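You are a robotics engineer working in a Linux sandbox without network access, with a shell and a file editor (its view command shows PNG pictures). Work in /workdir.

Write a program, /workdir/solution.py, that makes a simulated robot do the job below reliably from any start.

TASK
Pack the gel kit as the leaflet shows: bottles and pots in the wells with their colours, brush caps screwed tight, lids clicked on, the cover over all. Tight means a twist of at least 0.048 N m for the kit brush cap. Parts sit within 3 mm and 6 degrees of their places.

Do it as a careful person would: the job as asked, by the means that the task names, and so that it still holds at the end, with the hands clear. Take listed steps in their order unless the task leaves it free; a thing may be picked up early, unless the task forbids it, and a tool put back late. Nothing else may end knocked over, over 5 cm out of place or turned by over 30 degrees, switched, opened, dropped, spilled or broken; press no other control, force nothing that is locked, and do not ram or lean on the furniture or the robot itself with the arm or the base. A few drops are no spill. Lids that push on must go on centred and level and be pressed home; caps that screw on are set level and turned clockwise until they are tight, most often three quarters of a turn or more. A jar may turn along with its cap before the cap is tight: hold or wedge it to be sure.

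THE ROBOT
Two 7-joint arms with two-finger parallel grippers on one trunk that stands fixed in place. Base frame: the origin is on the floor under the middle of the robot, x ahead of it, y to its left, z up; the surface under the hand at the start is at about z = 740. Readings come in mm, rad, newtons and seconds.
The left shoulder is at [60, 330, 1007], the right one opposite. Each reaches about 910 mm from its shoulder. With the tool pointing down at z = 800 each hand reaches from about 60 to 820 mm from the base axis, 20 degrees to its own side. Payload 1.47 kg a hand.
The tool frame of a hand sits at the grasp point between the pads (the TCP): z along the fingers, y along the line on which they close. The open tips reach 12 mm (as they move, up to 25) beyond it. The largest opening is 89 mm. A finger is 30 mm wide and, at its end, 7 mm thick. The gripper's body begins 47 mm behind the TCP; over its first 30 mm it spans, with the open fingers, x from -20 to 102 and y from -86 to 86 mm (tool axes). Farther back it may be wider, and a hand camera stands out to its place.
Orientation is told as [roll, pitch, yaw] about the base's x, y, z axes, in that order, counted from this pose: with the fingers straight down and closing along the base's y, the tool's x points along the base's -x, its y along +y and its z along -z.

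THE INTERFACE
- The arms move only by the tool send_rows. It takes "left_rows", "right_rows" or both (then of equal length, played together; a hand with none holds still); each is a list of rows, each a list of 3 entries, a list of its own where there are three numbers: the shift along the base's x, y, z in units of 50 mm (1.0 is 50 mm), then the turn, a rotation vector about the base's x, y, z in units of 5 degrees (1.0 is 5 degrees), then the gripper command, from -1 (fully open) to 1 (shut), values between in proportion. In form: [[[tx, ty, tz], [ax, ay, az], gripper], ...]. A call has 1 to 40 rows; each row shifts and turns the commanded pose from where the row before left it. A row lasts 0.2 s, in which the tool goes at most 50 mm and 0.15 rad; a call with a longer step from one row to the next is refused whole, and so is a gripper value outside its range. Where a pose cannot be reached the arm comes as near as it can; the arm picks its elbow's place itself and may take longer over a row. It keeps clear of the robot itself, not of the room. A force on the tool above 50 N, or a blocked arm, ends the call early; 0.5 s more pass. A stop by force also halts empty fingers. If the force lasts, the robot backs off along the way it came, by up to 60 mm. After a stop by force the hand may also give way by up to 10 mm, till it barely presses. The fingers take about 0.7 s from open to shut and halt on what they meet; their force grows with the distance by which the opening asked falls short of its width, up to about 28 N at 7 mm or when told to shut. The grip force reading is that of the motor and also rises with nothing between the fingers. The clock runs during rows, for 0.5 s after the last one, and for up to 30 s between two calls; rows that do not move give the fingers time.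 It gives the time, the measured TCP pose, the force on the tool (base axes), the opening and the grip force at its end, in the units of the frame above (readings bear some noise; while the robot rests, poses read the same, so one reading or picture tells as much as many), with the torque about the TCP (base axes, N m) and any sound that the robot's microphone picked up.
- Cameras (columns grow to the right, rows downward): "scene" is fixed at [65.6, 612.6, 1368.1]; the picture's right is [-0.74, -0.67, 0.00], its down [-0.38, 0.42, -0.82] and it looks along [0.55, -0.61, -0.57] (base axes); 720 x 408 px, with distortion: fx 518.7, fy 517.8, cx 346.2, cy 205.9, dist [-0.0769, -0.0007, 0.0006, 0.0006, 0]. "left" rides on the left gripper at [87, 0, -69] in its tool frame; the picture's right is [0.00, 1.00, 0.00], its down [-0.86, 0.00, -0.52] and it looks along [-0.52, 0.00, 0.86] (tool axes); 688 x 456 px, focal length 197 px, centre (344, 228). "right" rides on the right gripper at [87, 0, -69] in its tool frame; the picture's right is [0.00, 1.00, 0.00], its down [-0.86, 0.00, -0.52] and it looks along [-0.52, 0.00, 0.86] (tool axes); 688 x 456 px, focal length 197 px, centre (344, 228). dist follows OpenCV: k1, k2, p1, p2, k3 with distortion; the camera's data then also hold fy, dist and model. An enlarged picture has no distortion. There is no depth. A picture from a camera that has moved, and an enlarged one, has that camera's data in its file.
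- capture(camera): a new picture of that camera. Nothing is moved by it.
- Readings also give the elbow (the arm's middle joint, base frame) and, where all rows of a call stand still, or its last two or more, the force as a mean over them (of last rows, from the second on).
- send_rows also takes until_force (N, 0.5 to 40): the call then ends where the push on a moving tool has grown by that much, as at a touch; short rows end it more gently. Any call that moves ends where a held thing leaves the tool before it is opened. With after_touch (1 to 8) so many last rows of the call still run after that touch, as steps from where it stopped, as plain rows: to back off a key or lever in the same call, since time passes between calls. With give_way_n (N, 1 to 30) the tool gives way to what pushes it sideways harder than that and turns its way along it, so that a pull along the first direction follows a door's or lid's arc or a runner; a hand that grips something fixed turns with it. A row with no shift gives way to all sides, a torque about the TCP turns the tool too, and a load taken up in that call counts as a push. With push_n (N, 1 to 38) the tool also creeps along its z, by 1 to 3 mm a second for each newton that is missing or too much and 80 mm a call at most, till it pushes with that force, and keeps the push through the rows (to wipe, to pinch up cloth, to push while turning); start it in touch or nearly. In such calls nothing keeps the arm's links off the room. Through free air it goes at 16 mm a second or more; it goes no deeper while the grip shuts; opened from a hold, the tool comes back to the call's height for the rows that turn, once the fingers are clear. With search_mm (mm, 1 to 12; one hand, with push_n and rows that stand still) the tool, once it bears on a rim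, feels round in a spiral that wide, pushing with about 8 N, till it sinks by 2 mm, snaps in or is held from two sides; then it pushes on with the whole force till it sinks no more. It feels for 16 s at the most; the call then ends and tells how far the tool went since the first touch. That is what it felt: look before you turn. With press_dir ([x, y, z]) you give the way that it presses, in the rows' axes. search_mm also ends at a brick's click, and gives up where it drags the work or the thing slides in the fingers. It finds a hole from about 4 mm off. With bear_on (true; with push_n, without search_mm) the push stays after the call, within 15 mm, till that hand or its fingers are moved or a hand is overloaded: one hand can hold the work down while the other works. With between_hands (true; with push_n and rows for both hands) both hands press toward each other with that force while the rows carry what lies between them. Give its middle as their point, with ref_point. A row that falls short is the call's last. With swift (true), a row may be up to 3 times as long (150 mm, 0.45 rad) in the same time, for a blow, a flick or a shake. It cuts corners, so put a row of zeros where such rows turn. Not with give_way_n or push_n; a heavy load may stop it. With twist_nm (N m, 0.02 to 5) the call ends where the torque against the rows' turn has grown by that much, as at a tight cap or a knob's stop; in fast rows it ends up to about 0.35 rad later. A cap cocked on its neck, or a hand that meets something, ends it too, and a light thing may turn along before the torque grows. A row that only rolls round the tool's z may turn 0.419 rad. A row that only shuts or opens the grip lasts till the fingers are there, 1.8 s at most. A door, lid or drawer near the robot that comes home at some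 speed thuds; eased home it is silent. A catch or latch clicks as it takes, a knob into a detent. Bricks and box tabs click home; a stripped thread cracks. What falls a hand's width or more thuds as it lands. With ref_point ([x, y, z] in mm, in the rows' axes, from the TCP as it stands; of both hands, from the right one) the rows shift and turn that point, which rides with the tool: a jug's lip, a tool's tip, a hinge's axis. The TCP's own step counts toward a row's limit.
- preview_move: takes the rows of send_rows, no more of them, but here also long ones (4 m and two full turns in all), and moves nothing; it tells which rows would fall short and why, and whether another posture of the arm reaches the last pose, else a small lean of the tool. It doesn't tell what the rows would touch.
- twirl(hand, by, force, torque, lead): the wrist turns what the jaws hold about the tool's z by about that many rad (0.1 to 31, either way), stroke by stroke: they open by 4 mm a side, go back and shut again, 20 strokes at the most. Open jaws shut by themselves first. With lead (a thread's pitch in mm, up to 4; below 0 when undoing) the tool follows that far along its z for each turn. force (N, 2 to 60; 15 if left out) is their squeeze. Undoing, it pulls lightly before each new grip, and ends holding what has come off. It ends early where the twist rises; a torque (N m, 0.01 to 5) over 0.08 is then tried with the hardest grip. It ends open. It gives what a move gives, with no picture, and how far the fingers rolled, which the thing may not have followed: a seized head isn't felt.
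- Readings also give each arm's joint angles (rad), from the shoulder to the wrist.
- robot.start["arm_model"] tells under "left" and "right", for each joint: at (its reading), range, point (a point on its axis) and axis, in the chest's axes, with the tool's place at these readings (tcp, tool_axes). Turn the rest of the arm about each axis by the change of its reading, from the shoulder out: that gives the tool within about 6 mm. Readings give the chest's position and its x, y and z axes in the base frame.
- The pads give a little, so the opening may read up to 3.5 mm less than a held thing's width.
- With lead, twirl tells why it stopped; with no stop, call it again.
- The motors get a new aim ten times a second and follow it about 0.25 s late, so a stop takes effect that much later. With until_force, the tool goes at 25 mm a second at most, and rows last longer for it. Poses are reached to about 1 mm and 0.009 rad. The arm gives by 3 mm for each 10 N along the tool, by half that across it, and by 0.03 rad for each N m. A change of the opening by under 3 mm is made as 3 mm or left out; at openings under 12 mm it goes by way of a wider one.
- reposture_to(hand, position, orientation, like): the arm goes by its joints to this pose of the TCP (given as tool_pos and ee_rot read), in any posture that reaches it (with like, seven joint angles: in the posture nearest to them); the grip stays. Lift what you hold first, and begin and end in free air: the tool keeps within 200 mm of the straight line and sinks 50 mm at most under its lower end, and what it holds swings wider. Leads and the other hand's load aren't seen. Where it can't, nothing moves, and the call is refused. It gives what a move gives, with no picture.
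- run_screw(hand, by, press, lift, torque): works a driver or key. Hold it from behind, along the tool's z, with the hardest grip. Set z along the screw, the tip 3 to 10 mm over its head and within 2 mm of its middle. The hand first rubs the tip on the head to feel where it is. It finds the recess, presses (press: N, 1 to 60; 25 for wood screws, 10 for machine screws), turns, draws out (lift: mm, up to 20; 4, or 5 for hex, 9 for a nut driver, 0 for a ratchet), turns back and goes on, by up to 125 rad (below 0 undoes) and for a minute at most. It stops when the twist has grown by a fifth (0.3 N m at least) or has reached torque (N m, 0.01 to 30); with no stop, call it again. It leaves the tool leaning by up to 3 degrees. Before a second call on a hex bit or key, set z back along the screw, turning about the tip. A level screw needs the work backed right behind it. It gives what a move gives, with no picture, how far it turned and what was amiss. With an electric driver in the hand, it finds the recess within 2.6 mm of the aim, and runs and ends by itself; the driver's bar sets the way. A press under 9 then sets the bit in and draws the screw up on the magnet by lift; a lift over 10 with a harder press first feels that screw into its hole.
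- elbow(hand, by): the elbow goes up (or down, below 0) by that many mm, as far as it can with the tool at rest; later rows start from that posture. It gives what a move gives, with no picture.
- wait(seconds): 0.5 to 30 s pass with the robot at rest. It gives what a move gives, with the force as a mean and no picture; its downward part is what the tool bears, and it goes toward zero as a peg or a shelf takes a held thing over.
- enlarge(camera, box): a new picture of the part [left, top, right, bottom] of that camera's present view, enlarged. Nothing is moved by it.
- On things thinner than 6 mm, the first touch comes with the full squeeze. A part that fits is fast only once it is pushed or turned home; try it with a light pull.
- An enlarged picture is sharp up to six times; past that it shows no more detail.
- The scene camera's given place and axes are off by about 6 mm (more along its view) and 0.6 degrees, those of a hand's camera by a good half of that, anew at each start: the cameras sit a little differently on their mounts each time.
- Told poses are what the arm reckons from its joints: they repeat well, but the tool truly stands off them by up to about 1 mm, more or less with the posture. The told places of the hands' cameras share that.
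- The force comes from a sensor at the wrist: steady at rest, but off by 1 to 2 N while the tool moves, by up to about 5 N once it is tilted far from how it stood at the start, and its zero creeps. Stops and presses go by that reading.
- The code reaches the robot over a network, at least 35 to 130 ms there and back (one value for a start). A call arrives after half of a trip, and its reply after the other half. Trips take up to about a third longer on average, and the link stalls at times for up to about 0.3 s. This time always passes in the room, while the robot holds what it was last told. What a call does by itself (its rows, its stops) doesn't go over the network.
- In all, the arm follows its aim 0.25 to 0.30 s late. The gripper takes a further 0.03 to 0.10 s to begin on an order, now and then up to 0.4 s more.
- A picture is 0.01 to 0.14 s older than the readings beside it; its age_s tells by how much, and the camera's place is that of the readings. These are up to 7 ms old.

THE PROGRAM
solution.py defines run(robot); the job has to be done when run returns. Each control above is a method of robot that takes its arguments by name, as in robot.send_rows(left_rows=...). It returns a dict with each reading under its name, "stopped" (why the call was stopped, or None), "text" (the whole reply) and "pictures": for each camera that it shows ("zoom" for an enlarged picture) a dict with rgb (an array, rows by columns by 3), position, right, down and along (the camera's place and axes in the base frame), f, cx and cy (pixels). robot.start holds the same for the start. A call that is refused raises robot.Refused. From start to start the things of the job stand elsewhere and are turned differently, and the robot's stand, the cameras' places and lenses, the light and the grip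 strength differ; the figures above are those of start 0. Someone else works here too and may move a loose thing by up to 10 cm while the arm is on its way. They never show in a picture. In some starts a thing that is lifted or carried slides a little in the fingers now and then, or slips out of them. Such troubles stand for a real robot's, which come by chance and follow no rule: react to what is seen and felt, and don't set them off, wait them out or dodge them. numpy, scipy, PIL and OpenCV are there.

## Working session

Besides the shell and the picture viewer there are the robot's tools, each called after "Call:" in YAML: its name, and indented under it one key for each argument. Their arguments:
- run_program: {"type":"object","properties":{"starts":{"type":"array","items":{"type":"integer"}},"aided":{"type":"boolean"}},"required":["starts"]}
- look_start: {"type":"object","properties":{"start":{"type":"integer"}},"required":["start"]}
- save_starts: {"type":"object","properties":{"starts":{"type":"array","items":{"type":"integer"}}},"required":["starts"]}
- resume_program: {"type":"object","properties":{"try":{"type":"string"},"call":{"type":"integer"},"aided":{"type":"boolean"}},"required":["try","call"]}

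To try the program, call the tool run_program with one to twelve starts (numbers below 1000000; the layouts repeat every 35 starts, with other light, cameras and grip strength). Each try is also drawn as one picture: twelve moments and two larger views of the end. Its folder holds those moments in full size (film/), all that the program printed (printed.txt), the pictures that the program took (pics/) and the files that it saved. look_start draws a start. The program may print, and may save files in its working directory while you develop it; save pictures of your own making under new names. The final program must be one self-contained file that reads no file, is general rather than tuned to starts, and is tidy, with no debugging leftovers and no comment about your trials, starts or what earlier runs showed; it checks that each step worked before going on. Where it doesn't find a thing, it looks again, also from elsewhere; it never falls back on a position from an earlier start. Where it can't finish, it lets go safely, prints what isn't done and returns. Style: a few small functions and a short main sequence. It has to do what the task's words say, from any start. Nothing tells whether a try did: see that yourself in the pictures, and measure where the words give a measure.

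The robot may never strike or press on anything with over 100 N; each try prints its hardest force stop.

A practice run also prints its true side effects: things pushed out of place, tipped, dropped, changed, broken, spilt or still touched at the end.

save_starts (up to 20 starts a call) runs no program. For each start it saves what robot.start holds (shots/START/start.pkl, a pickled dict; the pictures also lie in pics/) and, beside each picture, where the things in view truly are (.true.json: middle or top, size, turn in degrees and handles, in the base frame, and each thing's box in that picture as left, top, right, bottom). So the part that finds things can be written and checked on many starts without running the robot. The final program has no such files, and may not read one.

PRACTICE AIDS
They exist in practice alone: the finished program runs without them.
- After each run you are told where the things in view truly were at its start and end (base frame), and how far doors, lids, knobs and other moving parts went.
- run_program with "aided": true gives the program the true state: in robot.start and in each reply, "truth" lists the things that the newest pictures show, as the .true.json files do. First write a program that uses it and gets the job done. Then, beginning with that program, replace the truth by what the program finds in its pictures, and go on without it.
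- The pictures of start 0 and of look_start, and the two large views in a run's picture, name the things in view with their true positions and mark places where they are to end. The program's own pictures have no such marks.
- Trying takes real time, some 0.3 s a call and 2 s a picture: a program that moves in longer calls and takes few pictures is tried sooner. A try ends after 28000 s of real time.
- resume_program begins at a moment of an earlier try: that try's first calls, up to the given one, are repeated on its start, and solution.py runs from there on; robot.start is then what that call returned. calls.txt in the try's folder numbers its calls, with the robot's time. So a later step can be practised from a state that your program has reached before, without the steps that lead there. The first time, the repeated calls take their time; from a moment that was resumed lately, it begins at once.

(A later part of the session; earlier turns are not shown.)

```bash
cd /workdir; ls; wc -l src/*.py; grep as_packed runs/040_start118/log.txt | head -40; cat dev/build.sh
```

```text
__pycache__
dev
pics
runs
shots
solution.py
src
start0
tmp
  140 src/a_geometry.py
  176 src/b_kit.py
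  241 src/c_vision.py
  182 src/d_hands.py
  133 src/e_routes.py
  332 src/f_find.py
  213 src/g_plan.py
  370 src/h_job.py
 1787 total
as_packed [75, 79] cap on the red bottle merit 0.44 upright 0.26 off 3.5 (670.9 72.9 783.0) y0.2 t0.1 | truth kit brush cap err (0.8 0.9 0.5) yaw 35.0 tilt 0 0.8s
as_packed [75, 79] lid on the blue pot merit 0.48 upright 0.48 off 0.6 (625.6 -22.9 776.5) y0.7 t0.0 | truth blue glitter pot err (0.6 1.2 15.0) yaw -134.0 tilt 0 0.5s
as_packed [75, 79] lid on the silver pot merit 0.59 upright 0.59 off 0.5 (624.5 25.4 776.5) y-1.1 t0.0 | truth silver glitter pot err (0.5 1.4 15.0) yaw 60.0 tilt 0 0.5s
as_packed [75, 79] lid on the gold pot merit 0.51 upright 0.51 off 1.1 (625.4 72.3 776.5) y-0.3 t0.0 | truth pot lid err (0.4 1.3 1.0) yaw -166.0 tilt 0 0.5s
as_packed [75, 79] buffing block merit 0.61 upright 0.61 off 0.6 (624.5 -71.2 779.3) y0.7 t0.0 | truth buffing block err (0.5 0.8 0.3) yaw -90.0 tilt 0 0.5s
as_packed [75, 79] cap on the purple bottle merit 0.48 upright 0.25 off 3.8 (671.4 -23.3 782.7) y0.2 t0.3 | truth kit brush cap err (1.3 0.8 0.2) yaw 20.0 tilt 0 0.6s
as_packed [75, 79] cap on the pink bottle merit 0.49 upright 0.26 off 3.9 (671.3 25.0 782.7) y0.2 t0.5 | truth kit brush cap err (1.2 1.0 0.2) yaw 138.0 tilt 0 0.6s
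as_packed [75, 79] left emery board merit 0.48 upright 0.48 off 0.3 (582.7 48.1 765.0) y-0.1 t90.0 | truth mini emery board err (0.7 2.1 0.0) yaw -90.0 tilt 0 0.7s
as_packed [75, 79] right emery board merit 0.47 upright 0.47 off 0.9 (582.4 -46.8 765.0) y0.1 t90.0 | truth mini emery board err (0.4 -0.8 0.0) yaw -90.0 tilt 0 0.7s
as_packed [75, 79] cap on the teal bottle merit 0.44 upright 0.01 off 16.9 (671.0 -80.9 789.1) y0.2 t23.5 | truth kit brush cap err (0.7 1.3 0.3) yaw 86.0 tilt 24 0.6s
as_packed [94, 99] cap on the red bottle merit 0.37 upright 0.27 off 3.4 (671.2 72.9 783.2) y0.2 t0.1 | truth kit brush cap err (1.1 0.9 0.7) yaw 35.0 tilt 0 0.8s
as_packed [94, 99] lid on the blue pot merit 0.52 upright 0.52 off 0.9 (625.8 -22.8 776.5) y-0.4 t0.0 | truth blue glitter pot err (0.8 1.2 15.0) yaw -134.0 tilt 0 0.5s
as_packed [94, 99] lid on the silver pot merit 0.60 upright 0.60 off 0.4 (624.6 25.4 776.5) y-0.4 t0.0 | truth silver glitter pot err (0.6 1.5 15.0) yaw 60.0 tilt 0 0.5s
as_packed [94, 99] lid on the gold pot merit 0.51 upright 0.51 off 1.3 (625.6 72.3 776.5) y-0.1 t0.0 | truth pot lid err (0.6 1.3 1.0) yaw -166.0 tilt 0 0.5s
as_packed [94, 99] buffing block merit 0.66 upright 0.66 off 0.6 (624.6 -71.2 779.3) y0.9 t0.0 | truth buffing block err (0.6 0.8 0.3) yaw -90.0 tilt 0 0.5s
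as_packed [94, 99] cap on the purple bottle merit 0.48 upright 0.24 off 3.8 (671.6 -23.3 782.7) y0.2 t0.5 | truth kit brush cap err (1.5 0.7 0.2) yaw 20.0 tilt 0 0.6s
as_packed [94, 99] cap on the pink bottle merit 0.47 upright 0.25 off 3.7 (671.5 24.9 782.8) y0.2 t0.4 | truth kit brush cap err (1.3 1.0 0.3) yaw 138.0 tilt 0 0.6s
as_packed [94, 99] left emery board merit 0.48 upright 0.48 off 0.4 (582.9 48.2 765.0) y-0.1 t90.0 | truth mini emery board err (0.9 2.2 0.0) yaw -90.0 tilt 0 0.7s
as_packed [94, 99] right emery board merit 0.51 upright 0.51 off 0.8 (582.5 -46.8 765.0) y0.1 t90.0 | truth mini emery board err (0.5 -0.8 0.0) yaw -90.0 tilt 0 0.7s
as_packed [94, 99] cap on the teal bottle merit 0.48 upright 0.31 off 3.6 (671.1 -71.5 783.0) y0.2 t0.7 | truth kit brush cap err (1.0 0.6 0.5) yaw 87.0 tilt 0 0.6s
#!/bin/bash
# build.sh [final | extra.py]
cd /workdir
if [ "$1" = final ]; then cat src/*.py > solution.py; else cat src/*.py dev/hook.py $1 > solution.py; fi
python -m py_compile solution.py && wc -l solution.py
```

```bash
cd /workdir; cat src/a_geometry.py src/b_kit.py src/c_vision.py
```

```text
"""Packs the gel kit with two arms, using the hand cameras and the wrist force sensors.

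Lengths are in mm and angles in degrees. A pose is a 4 x 4 matrix in the base frame.
"""
from collections import Counter
from contextlib import suppress
from copy import copy
from dataclasses import dataclass, field, replace
from functools import lru_cache
from itertools import chain, islice, product

import cv2
import numpy as np
from numpy.linalg import inv, norm
from scipy.spatial.transform import Rotation

TABLE = 740.0
WELL_FLOOR = 12.0
TRAY_TOP = 26.6


class Setback(Exception):
    """A step did not work out and has to be planned anew."""


class Slide(Setback):
    """A part has slid in the fingers, and nothing else is amiss."""


# ---------------------------------------------------------------- poses

def pose(at=(0, 0, 0), roll=0.0, pitch=0.0, yaw=0.0):
    (a, b, c), (d, e, f) = (wave(np.radians([roll, pitch, yaw])) for wave in (np.cos, np.sin))
    return np.array([[c * b, c * e * d - f * a, c * e * a + f * d, at[0]],
                     [f * b, f * e * d + c * a, f * e * a - c * d, at[1]],
                     [-e, b * d, b * a, at[2]],
                     [0, 0, 0, 1]])


def apply(frame, points):
    return np.asarray(points, float) @ frame[:3, :3].T + frame[:3, 3]


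def shifted(frame, by):
    return pose(by) @ frame


def raised(frame, by):
    return shifted(frame, (0, 0, by))


def moved(frame, by, turn):
    """The frame shifted, and turned about its own origin by a rotation vector in base axes."""
    result = shifted(frame, by)
    result[:3, :3] = cv2.Rodrigues(np.radians(np.asarray(turn, float)))[0] @ frame[:3, :3]
    return result


def difference(start, end):
    """The shift and the rotation vector that lead from one pose to another."""
    turn = Rotation.from_matrix(end[:3, :3] @ start[:3, :3].T).as_rotvec(degrees=True)
    return end[:3, 3] - start[:3, 3], turn


def first(option):
    return option[0]


def heading(vector):
    return np.degrees(np.arctan2(vector[1], vector[0]))


def grid(*axes):
    return np.stack(np.meshgrid(*axes, indexing="ij"), -1).reshape(-1, len(axes)).astype(float)


def spaced(low, high, step):
    return np.linspace(low, high, int(np.ceil((high - low) / step)) + 1)


# ---------------------------------------------------------------- shapes

def ring(length, width, radius, z, centre=(0, 0)):
    """The corners of a level rectangle with rounded corners, counter-clockwise."""
    steps = 9 if radius > 6 else 4
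    angle = np.radians(grid([0, 90, 180, 270], np.linspace(0, 90, steps)))
    quarter = np.sign([np.cos(angle[:, 0] + 0.8), np.sin(angle[:, 0] + 0.8)]).T
    flat = quarter * [length / 2 - radius, width / 2 - radius] + centre
    flat += radius * np.c_[np.cos(angle.sum(1)), np.sin(angle.sum(1))]
    return np.c_[flat, np.full(len(flat), z)]


def walk(loop, step):
    """Evenly spaced points along a closed line, and its direction at each."""
    legs = np.roll(loop, -1, 0) - loop
    lengths = norm(legs, axis=1)
    ends = np.cumsum(lengths)
    marks = np.arange(step / 2, ends[-1], step)
    leg = np.searchsorted(ends, marks)
    ways = legs[leg] / lengths[leg, None]
    return loop[leg] + ways * (marks - ends[leg] + lengths[leg])[:, None], ways


class Prism:
    """An upright prism with rounded corners and bevelled rims; a cylinder is one too."""

    def __init__(self, length, width, radius, bottom, top, bevel=0.0, top_bevel=0.0, centre=(0, 0)):
        self.middle = np.array([*centre, (bottom + top) / 2])
        self.half = np.array([length, width, top - bottom]) / 2
        self.radius = radius
        levels = [(bevel, bottom), (0, bottom + bevel), (0, top - top_bevel), (top_bevel, top)]
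        rings = [ring(length - 2 * inset, width - 2 * inset, max(radius - inset, 0), z, centre) for inset, z in levels]
        self.corners = np.unique(np.vstack(rings).round(3), axis=0)
        self.wall, self.face = rings[1], rings[3]

    def distance(self, points):
        """How far each point lies outside; negative inside."""
        out = np.abs(points - self.middle) - self.half
        x, y = out[..., 0] + self.radius, out[..., 1] + self.radius
        side = np.hypot(x.clip(0), y.clip(0)) + np.maximum(x, y).clip(None, 0) - self.radius
        return np.hypot(side.clip(0), out[..., 2].clip(0)) + np.maximum(side, out[..., 2]).clip(None, 0)

    def blocks(self, points, eye):
        """Whether the box around the prism stands between each point and the eye."""
        ways = eye - points + 1e-9
        near, far = ((self.middle + side * self.half - points) / ways for side in (-1, 1))
        return np.minimum(near, far).max(1).clip(0.005) < np.maximum(near, far).min(1).clip(None, 1)

    def skin(self):
        """Points spread over the surface."""
        step = max(4.0, norm(self.half) / 14)
        low, high = self.middle - self.half, self.middle + self.half
        rim = walk(self.wall, step)[0]
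        sides = [np.c_[rim[:, :2], np.full(len(rim), z)] for z in spaced(low[2], high[2], step)]
        ends = grid(spaced(low[0], high[0], step), spaced(low[1], high[1], step), [low[2], high[2]])
        return np.vstack(sides + [ends[self.distance(ends) < 0.1]])


def cylinder(diameter, *rest):
    return Prism(diameter, diameter, diameter / 2, *rest)


# ---------------------------------------------------------------- the kit

@dataclass(eq=False)
class Grip:
    """Where the pads may hold a part, in its own frame.

    The tips stay by the margin above the ledge, a height on the part; the width gives a little when squeezed.
    The fingers open by the spare width, and the part sits at least so far aside from the pads' middle.
    The axis, along which they close, may slope by the lean.
    """
    axis: np.ndarray
    width: float
    middle: tuple
    half: tuple
    cost: float = 0.0
    ledge: float = 0.0
    margin: float = 2.4
    give: float = 3.6
    skews: tuple = (0,)
    spare: float = 12.0
    aside: float = 0.0
    lean: float = 0.15


@dataclass(eq=False)
class Kind:
    """A shape, the ways it can rest (each with the span of yaw that looks different), its symmetries and grips."""
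    pieces: list
    stances: list
    twins: list = field(default_factory=list)
    grips: list = field(default_factory=list)
    unseen: list = field(default_factory=list)
    rims: list = field(default_factory=list)
    fineness: int = 11

    def __post_init__(self):
        self.skin = np.vstack([piece.skin() for piece in self.pieces + self.unseen])
        self.size = norm(self.pieces[0].half)

    def foot(self, where):
        """The height of the lowest point in that pose."""
        return (where[..., 2, :3] @ self.skin.T).min(-1) + where[..., 2, 3]


@dataclass(eq=False)
class Thing:
    kind: Kind
    colour: str
    pose: np.ndarray = None
    seat: "Seat" = None
    label_known: bool = False

    @property
    def sort(self):
        return self.kind, self.colour

    @property
    def middle(self):
        return apply(self.pose, self.kind.pieces[0].middle)

    @property
    def perched(self):
        """Whether this is the cover, resting on something other than the table."""
        return self.kind is COVER and self.pose[2, 3] > TABLE + 1


@dataclass(eq=False)
class Seat:
    """A place in the tray's frame; a part sinks by the depth to get there, and may stop short by the play.

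    A part that is set on its edge to be toppled is dragged so far toward its underside.
    """
    name: str
    kind: Kind
    colour: str
    pose: np.ndarray
    depth: float = TRAY_TOP - WELL_FLOOR
    play: float = 7.0
    drag: float = 0.0

    @property
    def sort(self):
        return self.kind, self.colour

    def filled(self, tray):
        """A part as it would sit here."""
        return Thing(self.kind, self.colour, tray.pose @ self.pose, self)


def turns(count):
    return [pose(yaw=360 * step / count) for step in range(count)]


def grips(count, *spec, **options):
    return [Grip(turn[:3, 1], *spec, **options) for turn in turns(count)]


def lying(height):
    return pose((0, 0, height), pitch=90)


def inverted(height):
    return pose((0, 0, height), pitch=180)


UPRIGHT = pose()
BOTTLE = Kind([Prism(25.7, 25.7, 5, 0, 29.7, 0.6, 1.3), cylinder(11.2, 29.7, 40)],
              [(UPRIGHT, 90), (lying(13), 360)], turns(1), grips(4, 26, (0, 0, 19), (6, 6, 8)),
              rims=[ring(8.2, 8.2, 4.1, 39.3), ring(24.6, 24.6, 4.5, 29.5)])
CAP = Kind([cylinder(17.1, 0, 34, 0, 0.8), cylinder(4.4, -14, 0), cylinder(4.8, -25, -14, 1.2)],
           [(lying(8.6), 360), (inverted(34), 0)], turns(24),
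           grips(24, 17.1, (0, 0, 19), (2, 2, 13), skews=(0, -20, 20, -40, 40)))
POT = Kind([cylinder(31.8, 0, 24, 1, 1), cylinder(27.8, 24, 30, 0, 1)],
           [(UPRIGHT, 0), (lying(15.9), 360), (inverted(30), 0)], turns(24), grips(24, 31.8, (0, 0, 17), (2, 2, 6.5)))
LID = Kind([cylinder(34, 0, 11, 0, 1)],
           [(UPRIGHT, 0), (lying(17), 360), (inverted(11), 0)], turns(24), grips(24, 34, (0, 0, 5), (2, 2, 5)))
BLOCK = Kind([Prism(24, 24, 1, -27.3, 27.3)], [(pose((0, 0, 27.3)), 90), (lying(12), 180)],
             [turn @ flip for turn in turns(4) for flip in (UPRIGHT, inverted(0))],
             grips(4, 24, (0, 0, 0), (6, 6, 25), give=6.8))
BOARD = Kind([Prism(80, 26, 5.5, -2, 2)],
             [(pose((0, 0, height), roll=roll), 180) for height, roll in ((17, 90), (13, 90), (2, 0), (14, 0))],
             [turn @ flip for turn in turns(2) for flip in (UPRIGHT, inverted(0))],
             [Grip(np.array([0, 0, side]), 4, (0, 0, 0), (9, 12, 0), give=2.5) for side in (1, -1)]
             + [Grip(np.array([side, 0, 0]), 78, (0, edge, 0), (0, 3, 1.5), cost=6, margin=0.6, give=6.5)
                for side, edge in product((1, -1), (5, -5))]
             + [Grip(np.array([0, side, 0]), 26, (along, 0, 0), (10, 0, 1.5), cost=6 + abs(along) / 10, margin=0.6)
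                for side, along in product((1, -1), (0, 20, -20))], fineness=32)
COVER = Kind([Prism(50, 12, 2, 76, 92, 0, 1)], [(pose((0, 0, height)), 180) for height in range(0, 60, 10)], turns(2),
             grips(2, 12, (0, 0, 84), (12, 0, 7), ledge=76, spare=22, lean=0.55)
             + [Grip(np.array([side, 0, 0]), 50, (0, 0, 84), (0, 4, 7), cost=4, ledge=76) for side in (1, -1)],
             [Prism(204, 134, 0, 0, 76)])
RACK = Kind([Prism(212, 40, 3, 0, 12)], [(UPRIGHT, 180)])
REST = Kind([Prism(170, 44, 3, 0, 32)], [(UPRIGHT, 180)])
LEAFLET = Kind([Prism(297, 420, 0, -2, 0, centre=(148.5, 0))], [(pose((0, 0, 2), pitch=-60), 360)],
               unseen=[Prism(170, 420, 0, -130, -2, centre=(85, 0))])
TRAY = Kind([Prism(126, 196, 5, WELL_FLOOR, TRAY_TOP)], [(UPRIGHT, 360)], unseen=[Prism(140, 210, 5, 0, WELL_FLOOR)])

BOTTLE_WELLS = {"red": (40, 72), "pink": (40, 24), "purple": (40, -24), "teal": (40, -72)}
POT_WELLS = {"gold": (-6, 72), "silver": (-6, 24), "blue": (-6, -24)}
BLOCK_WELL = (-6, -72)
SLOTS = {"left": (-48, 47), "right": (-48, -47)}
WELLS = [Prism(*size, WELL_FLOOR, TRAY_TOP, centre=at) for size, places in (
    ((27.3, 27.3, 0), BOTTLE_WELLS.values()), ((33.2, 33.2, 16.6), POT_WELLS.values()),
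    ((25.4, 25.4, 0), [BLOCK_WELL]), ((5.3, 81.4, 0), SLOTS.values())) for at in places]
HOLES = [well.face for well in WELLS]
TRAY_EDGES = [np.vstack(part) for part in zip(*(walk(loop, 4) for loop in HOLES + [TRAY.pieces[0].face[::-1]]))]

BOTTLE_SEATS = [Seat(f"{colour} bottle", BOTTLE, colour, pose((*at, WELL_FLOOR)))
                for colour, at in BOTTLE_WELLS.items()]
CAP_SEATS = [Seat(f"cap on the {colour} bottle", CAP, "white", pose((*at, 46.5)), 31, 4.2)
             for colour, at in BOTTLE_WELLS.items()]
POT_SEATS = [Seat(f"{colour} pot", POT, colour, pose((*at, WELL_FLOOR))) for colour, at in POT_WELLS.items()]
LID_SEATS = [Seat(f"lid on the {colour} pot", LID, "black", pose((*at, 36.5)), 6, 3.8)
             for colour, at in POT_WELLS.items()]
BOARD_SEATS = [Seat(f"{side} emery board", BOARD, "rose", pose((*at, WELL_FLOOR + 13), roll=90, yaw=90))
               for side, at in SLOTS.items()]
BLOCK_SEAT = Seat("buffing block", BLOCK, "peach", pose((*BLOCK_WELL, WELL_FLOOR + 27.3)))
COVER_SEAT = Seat("cover", COVER, "gold", pose((0, 0, WELL_FLOOR), yaw=90))
SEATS = [*BOTTLE_SEATS, *CAP_SEATS, *POT_SEATS, *LID_SEATS, *BOARD_SEATS, BLOCK_SEAT, COVER_SEAT]
FIXTURES = [(RACK, "wood"), (REST, "wood")]
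MATES = [{RACK, BOARD}, {BOTTLE, CAP}, {POT, LID}]

# Each colour is a stretch of (log red/green, log blue/green), counted from the tray's top, and a tolerance.
COLOURS = {
    "red": ((0.8, 0.12), (2.2, 0.2), 0.16), "pink": ((0.42, 0.26), (0.66, 0.37), 0.07),
    "purple": ((0.29, 0.54), (0.52, 1.05), 0.12), "teal": ((-0.4, 0.12), (-1.9, 0.14), 0.12),
    "blue": ((-0.2, 0.57), (-0.7, 0.86), 0.15), "gold": ((0.2, -0.45), (0.21, -1.1), 0.12),
    "peach": ((0.15, -0.06), (0.28, -0.13), 0.045), "wood": ((0.16, -0.22), (0.24, -0.31), 0.06),
    "rose": ((0.24, 0.2), (0.33, 0.19), 0.05), "paper": ((-0.04, 0.06), (0.02, 0.05), 0.05),
    "silver": ((-0.07, 0.15), (0.01, 0.13), 0.045), "white": ((-0.06, 0.13), (0.02, 0.07), 0.05),
    "black": ((-0.06, 0.14), (0.02, 0.12), 0.055), "ivory": ((-0.01, -0.01), (0.01, 0.01), 0.05),
    "any": ((0, 0), (1, 1), 999),
}
BRIGHTNESS = {"black": (-9, -0.45), "silver": (-0.8, 9), "white": (-0.5, 9), "paper": (-0.6, 9)}


# ---------------------------------------------------------------- pictures

def told_camera(picture):
    camera = pose(picture["position"])
    camera[:3, :3] = Rotation.from_matrix(np.c_[picture["right"], picture["down"], picture["along"]]).as_matrix()
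    return camera


class View:
    """One picture, the camera that took it, and the solids that may hide things in it."""

    def __init__(self, picture, arm_offset, mount_error, white):
        self.told = shifted(told_camera(picture), arm_offset)
        self.camera = self.told @ mount_error
        self.eye = self.camera[:3, 3]
        self.focal, self.centre = picture["f"], np.array([picture["cx"], picture["cy"]]) - 0.5
        self.image = cv2.GaussianBlur(picture["rgb"].astype("f4"), (0, 0), 1.0)
        self.white, self.solids, self.maps = white, [], {}

    def pixels(self, points):
        local = apply(inv(self.camera), points)
        return local[..., :2] / local[..., 2:].clip(1) * self.focal + self.centre

    def point_at(self, pixel, z):
        ray = self.camera[:3, :3] @ np.append((pixel - self.centre) / self.focal, 1)
        return self.eye + ray * (z - self.eye[2]) / min(ray[2], -0.05)

    def scale(self, point):
        """Pixels per mm at that point."""
        return self.focal / max(apply(inv(self.camera), point)[2], 20)

    def shows(self, points, solids=()):
        pixels = self.pixels(points)
        seen = ((pixels > 3) & (pixels < np.array(self.image.shape[1::-1]) - 4)).all(1)
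        for frame, prism in self.solids + list(solids) if seen.any() else ():
            back = inv(frame)
            seen &= ~prism.blocks(apply(back, points), apply(back, self.eye))
        return seen

    def tint(self):
        """Per pixel of the halved picture: log red/green, log blue/green and log brightness against the usual one."""
        if "tint" not in self.maps:
            red, green, blue = np.log(self.image[::2, ::2] + 4).transpose(2, 0, 1)
            light = (red + green + blue) / 3
            self.maps["tint"] = red - green, blue - green, light - np.percentile(light[::2, ::2], 60)
        return self.maps["tint"]

    def likeness(self, colour):
        """Per pixel of the halved picture, from 0 to 1, how well it has that colour."""
        if colour not in self.maps:
            start, end, tolerance = COLOURS[colour]
            red, blue, light = self.tint()
            red, blue = red - float(self.white[0] + start[0]), blue - float(self.white[1] + start[1])
            x, y = end[0] - start[0], end[1] - start[1]
            along = ((red * x + blue * y) / (x * x + y * y)).clip(0, 1)
            darkest, lightest = BRIGHTNESS.get(colour, (-9, 9))
            miss = np.hypot(red - along * x, blue - along * y) / tolerance
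            miss += 5 * abs(light - light.clip(darkest, lightest))
            self.maps[colour] = 1 / (1 + miss ** 4)
        return self.maps[colour]

    def edges(self, level):
        """Per pixel of the picture shrunk by 2 ** level and for eight directions, from 0 to 255, its edginess."""
        if level not in self.maps:
            small = cv2.resize(self.image, None, fx=0.5 ** level, fy=0.5 ** level, interpolation=cv2.INTER_AREA)
            small = np.log(cv2.GaussianBlur(small, (0, 0), 0.6) + 25)
            small += 1.5 * (small - small.mean(2, keepdims=True))
            right, down = (cv2.Sobel(small, -1, x, 1 - x, scale=1 / 8) for x in (1, 0))
            across = np.stack([norm(right * float(np.cos(a)) + down * float(np.sin(a)), axis=2)
                               for a in np.arange(8) * np.pi / 8], -1)
            across = (across - np.roll(across, 4, 2)).clip(0)
            across = (across - cv2.GaussianBlur(across, (0, 0), 3)).clip(0)
            self.maps[level] = (255 * cv2.GaussianBlur(np.tanh(across / 0.02), (0, 0), 0.7)).astype("u1")
        return self.maps[level]

    def overlook(self, loops):
        """Blanks the edges along these closed lines."""
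        for level in range(5):
            lines = [((self.pixels(loop) + 0.5) / 2 ** level * 16 - 8).astype("i4") for loop in loops]
            mask = np.ones(self.edges(level).shape[:2], "u1")
            self.edges(level)[:] *= cv2.polylines(mask, lines, True, 0, max(7 >> level, 3), shift=4)[..., None]


def sample(image, pixels):
    pixels = np.atleast_2d(pixels).astype("f4").reshape(len(pixels), -1, 2)
    return cv2.remap(image, pixels, None, cv2.INTER_LINEAR, borderMode=cv2.BORDER_REPLICATE)


def solids_of(things):
    return [(thing.pose, piece) for thing in things for piece in thing.kind.pieces]


def outline(view, kind, where):
    """Points, in the thing's own frame, on the edges that the view should show, and the edges' directions."""
    if kind is TRAY:
        return TRAY_EDGES
    eye, found = apply(inv(where), view.eye), []
    shown = [view.pixels(apply(where, piece.corners)).astype("f4") for piece in kind.pieces]
    loops = [piece.corners[cv2.convexHull(pixels, returnPoints=False)[:, 0]]
             for piece, pixels in zip(kind.pieces, shown)]
    for loop in loops + [rim for rim in kind.rims if eye[2] > rim[0, 2] + 10]:
        points, ways = walk(loop, kind.size / kind.fineness)
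        free = np.ones(len(points), bool)
        for piece in kind.pieces:
            if piece.distance(loop).max() > 0.1:
                free &= ~piece.blocks(points, eye)
        found.append((points[free], ways[free]))
    return [np.vstack(part) for part in zip(*found)]


def normals(view, where, points, ways):
    along = view.pixels(apply(where, points + 0.1 * ways)) - view.pixels(apply(where, points))
    return along[:, ::-1] * [-1, 1] / (norm(along, axis=1, keepdims=True) + 1e-9)


def search(views, thing, guesses, reach, step, solids=(), plane=np.eye(3)[:2]):
    """Slides each guessed pose about in the plane. Gives the best match of outline and colour: (score, pose)."""
    kind, best = thing.kind, (0.0, guesses[0])
    offsets = grid(*[np.arange(-(reach // step), reach // step + 1) * step] * len(plane)) @ plane
    body = kind.pieces[0]
    for guess in guesses:
        total, weight = np.zeros(len(offsets)), 0.4
        for view in views:
            points, ways = outline(view, kind, guess)
            seen = view.shows(apply(guess, points), solids)
            if seen.mean() < 0.4:
                continue
            points, ways = points[seen], ways[seen]
            normal = normals(view, guess, points, ways)
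            direction = np.rint(np.arctan2(normal[:, 1], normal[:, 0]) * 8 / np.pi).astype(int) % 8
            level = int(np.clip(np.rint(np.log2(step * view.scale(guess[:3, 3]) / 1.7)), 0, 4))
            edges = view.edges(level)
            at = ((view.pixels(apply(guess, points) + offsets[:, None]) + 0.5) / 2 ** level).astype(int)
            at = at.clip(0, np.array(edges.shape[1::-1]) - 1)
            rarity = (np.bincount(direction)[direction] + len(direction) / 16) ** -0.5
            edge = edges[at[..., 1], at[..., 0], direction] @ (rarity / rarity.sum() / 255)
            rim = points[body.distance(points) < 0.1][::2] - body.middle
            zones = [np.vstack([rim * share for share in shares] + [[0, 0, 0]]) for shares in ((0.4, 0.8), (1.35,))]
            pixels = [view.pixels(apply(guess, body.middle + zone) + offsets[:, None]) for zone in zones]
            inner, outer = (sample(view.likeness(thing.colour), zone / 2).mean(1) for zone in pixels)
            total += seen.mean() * edge * (0.25 + 0.75 * (inner * 1.3).clip(0, 1)) * (1 - 0.5 * outer)
            weight += seen.mean()
        if total.max() / weight > best[0]:
            best = total.max() / weight, shifted(guess, offsets[total.argmax()])
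    return best


def match_edges(view, kind, where, reach, solids):
    """The outline's points that have an edge nearby, that edge's pixels and normals, and how many were looked for."""
    points, ways = outline(view, kind, where)
    seen = view.shows(apply(where, points), solids)
    points, ways = points[seen], ways[seen]
    if not len(points):
        return points, points[:, :2], points[:, :2], 0
    pixels, normal = view.pixels(apply(where, points)), normals(view, where, points, ways)
    steps = np.arange(-reach - 1.5, reach + 1.6, 0.5)
    lines = pixels[:, None] + steps[:, None] * normal[:, None]
    profile = sum(sample(view.image, lines + side * normal[:, None, ::-1] * [1, -1]) for side in (-2, 0, 2)) / 3
    slope = profile[:, 2:] - profile[:, :-2]
    slope = slope.sum(2).clip(0) / 1.7 if kind is TRAY else norm(slope, axis=2)
    before, here, after, steps = slope[:, :-2], slope[:, 1:-1], slope[:, 2:], steps[2:-2]
    merit = (here >= after) * (here > before) * (here > 1.5) * np.sqrt(here) * np.exp(-0.5 * (steps / reach) ** 2)
    pick = np.arange(len(points)), merit.argmax(1)
    offset = steps[pick[1]] + 0.25 * (before - after)[pick] / (before - 2 * here + after)[pick].clip(None, -1e-6)
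    found = merit[pick] > 0
    return points[found], (pixels + offset[:, None] * normal)[found], normal[found], len(points)


def refine(views, kind, place, spread, reach, solids=()):
    """Fits the parameters of place(view, parameters), a pose, so that the outline lies on the pictures' edges.

    The spread tells how far from zero each is expected, the reach how many pixels off an edge may be.
    Gives the parameters and the share of the outline that found its edge.
    """
    spread, values = np.array(spread, float), np.zeros(len(spread))
    for span in [*np.geomspace(max(reach, 3), 2.5, 3 + int(reach / 5)), 2.5]:
        matches = [match_edges(view, kind, place(view, values), span, solids) for view in views]

        def misses(trial):
            return np.concatenate([((view.pixels(apply(place(view, trial), points)) - hits) * normal).sum(1)
                                   for view, (points, hits, normal, _) in zip(views, matches)])

        miss = misses(values)
        slopes = np.stack([misses(values + nudge) - miss for nudge in 0.01 * np.eye(len(values))], 1) / 0.01
        change = np.zeros(len(values))
        for _ in range(5):
            weighted = slopes.T * 0.2 / (1 + ((miss + slopes @ change) / (span / 2.5)) ** 2) ** 2
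            change = -np.linalg.solve(weighted @ slopes + np.diag(spread ** -2), weighted @ miss + values / spread ** 2)
        values = values + change
    return values, (abs(misses(values)) < 1.5).sum() / max(sum(match[3] for match in matches), 15)


def adjust(views, kind, guess, spread, reach, solids=(), axes=np.eye(3)):
    """Refines a pose by shifts along and turns about the given axes; the reach is in mm. Gives (share, pose)."""
    centre = pose(kind.pieces[0].middle)

    def place(_, values):
        return moved(guess @ centre, axes @ values[:3], axes @ values[3:]) @ inv(centre)

    reach *= max(view.scale(guess[:3, 3]) for view in views)
    values, share = refine(views, kind, place, np.clip(spread, 1e-3, None), reach, solids)
    return share, place(None, values)


def spot_tray(view, step=3):
    """The tray's rough pose, by matching its pattern of wells with the picture seen from above: (score, pose)."""
    def detail(image):
        return cv2.GaussianBlur(image, (0, 0), 0.7) - cv2.GaussianBlur(image, (0, 0), 4)

    places = grid(np.arange(150, 1000, step), np.arange(-500, 500, step), [TABLE + TRAY_TOP])
    places = places.reshape(len(np.unique(places[:, 0])), -1, 3)
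    above = detail(np.log(sample(view.image[..., 1], view.pixels(places)) + 15))
    best, half = (0.0, None), 114 // step
    for yaw in range(-180, 180, 4):
        pattern = np.full((2 * half + 1,) * 2, 0.6, "f4")
        for loop, shade in [(TRAY.unseen[0].face, 0), (TRAY.pieces[0].face, 1)] + [(hole, 0.2) for hole in HOLES]:
            corners = (apply(pose(yaw=yaw), loop)[:, 1::-1] / step + half) * 16
            cv2.fillConvexPoly(pattern, corners.astype("i4"), shade, shift=4)
        _, score, _, (column, row) = cv2.minMaxLoc(cv2.matchTemplate(above, detail(pattern), cv2.TM_CCOEFF_NORMED))
        if score > best[0]:
            best = score, pose((*places[row + half, column + half, :2], TABLE), yaw=yaw)
    return best


def blobs(views, thing, z):
    """Places at that height where the pictures show a patch of the thing's colour, the clearest first."""
    found = []
    for view in views:
        size = np.sort(thing.kind.pieces[0].half)[1:].mean() * view.scale(view.point_at(view.centre, z)) / 4
        likeness = cv2.resize(view.likeness(thing.colour), None, fx=0.5, fy=0.5, interpolation=cv2.INTER_AREA)
        patch = cv2.GaussianBlur(likeness, (0, 0), 0.6 * size) - 0.7 * cv2.GaussianBlur(likeness, (0, 0), 1.5 * size)
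        peaks = (patch == cv2.dilate(patch, np.ones((5, 5)))) & (patch > 0.05)
        found += [(patch[row, column], view.point_at(np.array([column, row]) * 4 + 1.5, z))
                  for row, column in np.argwhere(peaks)]
    places = []
    for _, place in sorted(found, key=lambda blob: -blob[0]):
        if all(norm(place - other) > 0.5 * thing.kind.size for other in places):
            places.append(place)
    return places
```

```bash
cd /workdir; cat src/d_hands.py src/e_routes.py
```

```text
# ---------------------------------------------------------------- the hands

DOWN = pose(pitch=180)
MOUNT = pose((86.62, 0, -69.97), pitch=-31.1) @ pose(yaw=90)
WIDE_OPEN = 88.7
HOME_JOINTS = [-0.45, -1.07, -0.15, 2.75, 0.0, 1.13, -0.5]
UPPER_ARM, FOREARM, WRIST_OFFSET, WRIST_HEIGHT = 297.7, 351.1, 76, 247
HAND_BODY = [Prism(50, 86, 5, -80, -47), Prism(86, 96, 30, -220, -77), Prism(34, 56, 3, -128, -62, centre=(-41, 0)),
             Prism(49, 40, 3, -103, -52, centre=(86.5, 0)), Prism(90, 40, 3, -135, -80, centre=(65, 0)),
             cylinder(242, -295, -200)]


def tool_pose(at, pitch, yaw):
    """The hand pointing down; a positive pitch lifts the camera's side."""
    return pose(at, 0, pitch, yaw) @ DOWN


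def fingertip(opening):
    """How far the tips stand beyond the TCP."""
    return np.sqrt(55 ** 2 - (opening / 2 - 9) ** 2) - 29.6


@lru_cache(None)
def fingers(opening):
    """The pads, the fingers behind them and their links."""
    tip, inner = fingertip(opening), min(opening, 34) / 2
    parts = [(30, opening / 2, opening / 2 + 7.5, tip - 20, tip),
             (30, opening / 2, opening / 2 + 14, tip - 48, tip - 20),
             (24, inner, opening / 2 + 42, -100, tip - 48)]
    return [Prism(width, far - near, 0, back, front, centre=(0, side * (near + far) / 2))
            for width, near, far, back, front in parts for side in (1, -1)]


class Hand:
    """One arm with its gripper and camera.

    The load is the thing it holds, the hold that thing's pose in the tool frame. The bias brings the arm's
    readings in line with its camera's told places, and the offset brings both in line with the other arm.
    """

    def __init__(self, robot, side):
        self.robot, self.side, self.sign = robot, side, 1 if side == "left" else -1
        self.shoulder = np.array([60, 330 * self.sign, 1007.0])
        self.home = tool_pose((300, 450 * self.sign, 1020), 20, 180)
        self.opening, self.heard = WIDE_OPEN, ""
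        self.load, self.hold = None, None
        self.mount_error, self.offset, self.bias = np.eye(4), np.zeros(3), np.zeros(3)
        self.white, self.awkward = (0, 0), []
        self.read(robot.start)
        self.mount = self.told_mount(told_camera(robot.start["pictures"][side]))

    def told_mount(self, camera):
        """The camera's told pose in the tool frame; it may stand ahead of the usual one along its view."""
        ahead = (camera - self.pose @ MOUNT)[2, 3] / camera[2, 2]
        return MOUNT @ pose((0, 0, ahead if ahead > 0.8 else 0))

    def read(self, reply):
        told = {name: reply[f"{self.side}_{name}"] for name in ("tool_pos", "ee_rot", "finger_gap", "joint angles")}
        self.pose = pose(told["tool_pos"] + self.offset + self.bias, *np.degrees(told["ee_rot"])) @ DOWN
        self.gap, self.joints = told["finger_gap"], np.array(told["joint angles"])
        self.force, self.torque = (np.array(reply[f"{self.side}_{name}"]) for name in ("force", "torque"))
        self.heard += "".join(line for line in reply.get("text", "").splitlines() if line.startswith("heard"))

    def bearing(self, point):
        return heading((point - self.shoulder).T)

    def angles(self, tool):
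        """Roll, pitch and yaw, the yaw on the turn of the wrist that has the camera pointing away from the shoulder."""
        x, y, z = (tool[..., 2, :3] * [-1, 1, -1]).T
        bearing = self.bearing(tool[..., :3, 3])
        return heading((z, y)), heading((np.hypot(y, z), -x)), bearing + (heading(-tool[..., :3, 0].T) - bearing) % 360

    def wrist(self, tool):
        """The wrist's place, counted from the shoulder."""
        along = tool[..., :3, 2]
        back = tool[..., :3, 3] - WRIST_HEIGHT * along - self.shoulder
        across = back - (back * along).sum(-1, keepdims=True) * along
        return back - WRIST_OFFSET * across / (norm(across, axis=-1, keepdims=True) + 1e-6)

    def slack(self, tool):
        """How much farther the arm could stretch."""
        return UPPER_ARM + FOREARM - norm(self.wrist(tool), axis=-1)

    def bend(self, tool):
        """From 0 to 1, how far the tool is from the forearm's line and from the side where the wrist flips over."""
        wrist, (x, y, z) = self.wrist(tool).T, tool[..., :3, 2].T
        span, yaw = norm(wrist, axis=0), np.radians(heading(wrist))
        at_wrist = np.arccos(np.clip((FOREARM ** 2 + span ** 2 - UPPER_ARM ** 2) / (2 * FOREARM * span), -1, 1))
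        droop = at_wrist - np.arcsin(wrist[2] / span) + np.radians(13)
        ahead, aside = x * np.cos(yaw) + y * np.sin(yaw), y * np.cos(yaw) - x * np.sin(yaw)
        return np.hypot(aside, np.minimum(ahead * np.sin(droop) + z * np.cos(droop), 0))

    def strain(self, tool):
        """How uneasy a pose, or each of a stack of poses, is for this arm; infinite where it can't be taken."""
        roll, pitch, yaw = self.angles(tool)
        place, slack = tool[..., :3, 3], self.slack(tool)
        twist = yaw - self.bearing(place) - 180
        possible = (8 < slack) & (slack < 480) & (abs(twist) < 145) & (abs(roll) < 35) & (-42 < pitch) & (pitch < 72)
        across = -place[..., 1] * self.sign
        tight = [(slack - 380) / 30, (35 - slack) / 15, across / 120, (across - 190) / 20, (0.45 - self.bend(tool)) * 7,
                 (abs(roll) - 12) / 2]
        failed = sum((norm(place - other[:3, 3], axis=-1) < 90)
                     & (norm((tool - other)[..., :3, :3], axis=(-2, -1)) < 0.6) for other in self.awkward)
        ease = (twist / 100) ** 4 + abs(twist) / 200 + abs(pitch) / 20 + np.maximum(tight, 0).sum(0) + 3 * failed
        return ease + np.where(possible, 0, np.inf)

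    def drawn_in(self, tool):
        """The pose brought toward the shoulder as far as the arm's reach demands."""
        inward = (self.shoulder - tool[:3, 3]) * [1, 1, 0]
        for _ in range(5):
            tool = shifted(tool, inward / norm(inward) * max(7 - self.slack(tool), 0))
        return tool

    def path(self, *stops):
        """Poses close enough for rows, from the first stop through the others."""
        marks = [np.r_[tool[:3, 3], self.angles(tool)] for tool in stops]
        poses = [stops[0]]
        for start, end in zip(marks, marks[1:]):
            count = int(max(norm((end - start)[:3]) / 28, norm((end - start)[3:]) / 7)) + 1
            poses += [pose(mark[:3], *mark[3:]) @ DOWN for mark in np.linspace(start, end, count + 1)[1:]]
        return poses

    def rows(self, path):
        steps = [difference(start, end) for start, end in zip(path, path[1:])]
        return {f"{self.side}_rows": [[(by / 50).tolist(), (turn / 5).tolist(), float(1 - 2 * self.opening / WIDE_OPEN)]
                                      for by, turn in steps]}

    def can_follow(self, path):
        sparse = path[:-1:len(path) // 40 + 1] + path[-1:]
        return "fall short" not in self.robot.preview_move(**self.rows(sparse))["text"]

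    def follow(self, path, **guard):
        """Moves along the path; tells whether it got to the end without being stopped."""
        for start in range(0, len(path) - 1, 40):
            reply = self.robot.send_rows(**self.rows(path[start:start + 41]), **guard)
            self.read(reply)
            if self.load and self.gap < self.opening + 1.2:
                self.load = None
                raise Setback("the part slipped out of the fingers")
            if reply["stopped"]:
                return False
        return True

    def go(self, *stops):
        if not self.follow(self.path(self.pose, *stops)):
            raise Setback("the hand was stopped on its way")

    def lower(self, by, step=2.0, force=3.0):
        """Goes straight down until it touches something; tells whether it did."""
        return not self.follow([raised(self.pose, -depth) for depth in spaced(0, max(by, 0), step)], until_force=force)

    def push(self, rest, step):
        """Goes down by a small step, yielding to what pushes sideways. Gives the upward force beyond the rest."""
        x, y, _ = self.force - rest
        self.follow([self.pose, shifted(self.pose, (0.22 * x, 0.22 * y, -step))])
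        return self.force[2] - rest[2]

    def grip(self, opening):
        self.load, self.opening = None, float(np.clip(opening, 0, WIDE_OPEN))
        self.follow([self.pose] * 2)

    def unwind(self):
        """Rolls the wrist away from its stop."""
        way = np.sign(self.robot.start["arm_model"][self.side]["axis"][6][2])
        self.follow([self.pose @ pose(yaw=yaw) for yaw in np.linspace(0, 0.8 * way * np.degrees(self.joints[6]), 21)])

    def view(self, target, half):
        """An enlarged picture that reaches about that far above and below the target."""
        whole = self.robot.start["pictures"][self.side]
        size = np.array(whole["rgb"].shape[1::-1])
        x, y, depth = apply(inv(self.pose @ self.mount @ self.mount_error), target)
        reach = np.clip(half * whole["f"] / max(depth, 20), size[1] / 12, size[1] / 2) * size / size[1]
        middle = np.clip(np.array([x, y]) / max(depth, 20) * whole["f"] + size / 2, reach, size - reach)
        box = [int(edge) for edge in np.rint(np.r_[middle - reach, middle + reach])]
        picture = self.robot.enlarge(camera=self.side, box=box)["pictures"]["zoom"]
        view = View(picture, self.offset, self.mount_error, self.white)
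        self.bias += 0.4 * difference(self.pose, view.told @ inv(self.mount))[0]
        self.pose = view.told @ inv(self.mount)
        view.solids = [(self.pose, piece) for piece in fingers(round(self.gap))]
        return view


# ---------------------------------------------------------------- getting about

CRUISE = TABLE + 110
MARGIN = 2.0
TWISTS = range(-90, 91, 30)


class Bench:
    """The hands and all that is known to stand on the table."""

    def __init__(self, robot):
        self.hands = [Hand(robot, "left"), Hand(robot, "right")]
        self.tray, self.leaflet = Thing(TRAY, "ivory"), Thing(LEAFLET, "paper")
        self.parts, self.done, self.screwed, self.sweeps = [], [], Counter(), 0
        self.area = None

    def things(self, *others):
        """All whose place is known, apart from the given ones."""
        everything = [self.tray, self.leaflet, *self.parts]
        return [thing for thing in everything if thing.pose is not None and thing not in others]

    def undone(self):
        return [seat for seat in SEATS if seat not in self.done]

    def obstacles(self, *others):
        return np.vstack([np.zeros((0, 3))] + [apply(thing.pose, thing.kind.skin) for thing in self.things(*others)])

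    def note_area(self):
        """Notes where there surely is table: as deep as things lie, and as wide to either side of the tray."""
        places = np.array([part.middle for part in self.parts])
        aside = np.sort(abs(places[:, 1] - self.tray.middle[1]))[-2]
        self.area = np.sort(places[:, 0])[[1, -2]], self.tray.middle[1] + np.array([-aside, aside])

    def move_tray(self, to):
        for part in self.parts:
            if part.seat:
                part.pose = to @ inv(self.tray.pose) @ part.pose
        self.tray.pose = to

    def floor(self, point):
        """The height of the tray's top or of the table at that place."""
        level = apply(inv(self.tray.pose), point) * [1, 1, 0] + TRAY.pieces[0].middle
        return TABLE + TRAY_TOP * (TRAY.pieces[0].distance(level) < 0)


def clearance(obstacles, frame, pieces):
    """The least distance from the pieces, set in that frame, to the obstacles and the table."""
    near = apply(inv(frame), obstacles[norm(obstacles - frame[:3, 3], axis=1) < 340])
    return min(min(piece.distance(near).min(initial=99), apply(frame, piece.corners)[:, 2].min() - TABLE + 1)
               for piece in pieces)


def hand_clearance(obstacles, tool, opening):
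    return clearance(obstacles, tool, fingers(round(opening)) + HAND_BODY)


def routes(bench, hand, goal):
    """Free paths to the goal: up, across and down again, then higher and drawn back toward the robot."""
    obstacles = bench.obstacles(hand.load)
    carried = hand.load.kind.pieces + hand.load.kind.unseen if hand.load else []
    hanging = norm(apply(hand.hold, hand.load.kind.skin)[:, 2:], axis=1).max() if hand.load else 30

    def room(tool):
        own = hand_clearance(obstacles, tool, hand.gap)
        return min(own, clearance(obstacles, tool @ hand.hold, carried)) if carried else own

    least = min(8, room(hand.pose) - 1, room(goal) - 1)
    for higher, back in product((0, 60, 140), (0, 100, 200)):
        tops = [raised(tool, max(CRUISE + hanging + higher - tool[2, 3], 0)) for tool in (hand.pose, goal)]
        detour = [shifted(top, (-np.clip(top[0, 3] - 300, 0, back), 0, 0)) for top in tops if back]
        between = hand.path(hand.pose, tops[0], *detour, tops[1], goal)[1:-1]
        path = [hand.pose, *map(hand.drawn_in, between), goal]
        if all(room(tool) > least for tool in path):
            yield path


def park(bench, hand):
    """Takes the empty hand to its home at the side, and sets the arm's joints right if they have wandered."""
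    if norm(hand.pose - hand.home) > 10:
        path = next(routes(bench, hand, hand.home), None)
        if not path:
            raise Setback("there is no free way for the hand")
        hand.follow(path)
    if abs(hand.joints - HOME_JOINTS).max() > 1.1:
        with suppress(hand.robot.Refused):
            hand.read(hand.robot.reposture_to(hand=hand.side, position=hand.home[:3, 3].tolist(), like=HOME_JOINTS,
                                              orientation=[0, np.radians(20), np.pi]))


def travel(bench, hand, goal, *onward):
    """Takes the hand to the goal, if it can go on from there through the other poses. The other hand stands aside."""
    def route():
        return next((path for path in routes(bench, hand, goal) if hand.can_follow(path + later)), None)

    park(bench, bench.hands[hand is bench.hands[0]])
    later = [hand.drawn_in(tool) for tool in hand.path(goal, *onward)[1:]]
    path = route()
    if not path and not hand.load:
        park(bench, hand)
        path = route()
    if not (path and hand.follow(path) and norm(hand.pose - goal) < 6):
        hand.awkward += [goal, *onward[-1:]]
        raise Setback("the arm can't get there")


def easiest(bench, options, opening):
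    """Of the options (hand, tool pose, cost), the easiest one that has room: (hand, tool pose)."""
    obstacles = bench.obstacles()
    for cost, hand, tool in sorted(((cost + hand.strain(tool), hand, tool) for hand, tool, cost in options), key=first):
        if cost < np.inf and hand_clearance(obstacles, tool, opening) > MARGIN:
            return hand, tool
    raise Setback("no hand has room there")


def look(bench, hands, target, eyes, half, twist=0):
    """A picture of the target, from the easiest of the eyes (counted from the target) or from near one."""
    def options():
        for hand, eye, back, pitch, turn in product(hands, eyes, range(0, 300, 60), range(0, 51, 10), TWISTS):
            bearing = hand.bearing(target)
            tool = tool_pose((0, 0, 0), pitch, bearing + 180 + turn)
            tool[:3, 3] = target + eye - back * pose(yaw=bearing)[:3, 0] - apply(tool, MOUNT[:3, 3])
            x, y, depth = apply(inv(tool @ MOUNT), target)
            askew = np.hypot(heading((depth, x)) / 2, heading((depth, y)) + 16) / max(35 - heading((depth, half)), 6)
            if askew < 1.7:
                yield hand, tool, 1.5 * askew ** 2 + back / 25 + abs(turn - twist) / 30

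    hand, tool = easiest(bench, options(), WIDE_OPEN)
    travel(bench, hand, tool)
    if hand.opening < WIDE_OPEN:
        hand.grip(WIDE_OPEN)
    return hand.view(target, half)
```

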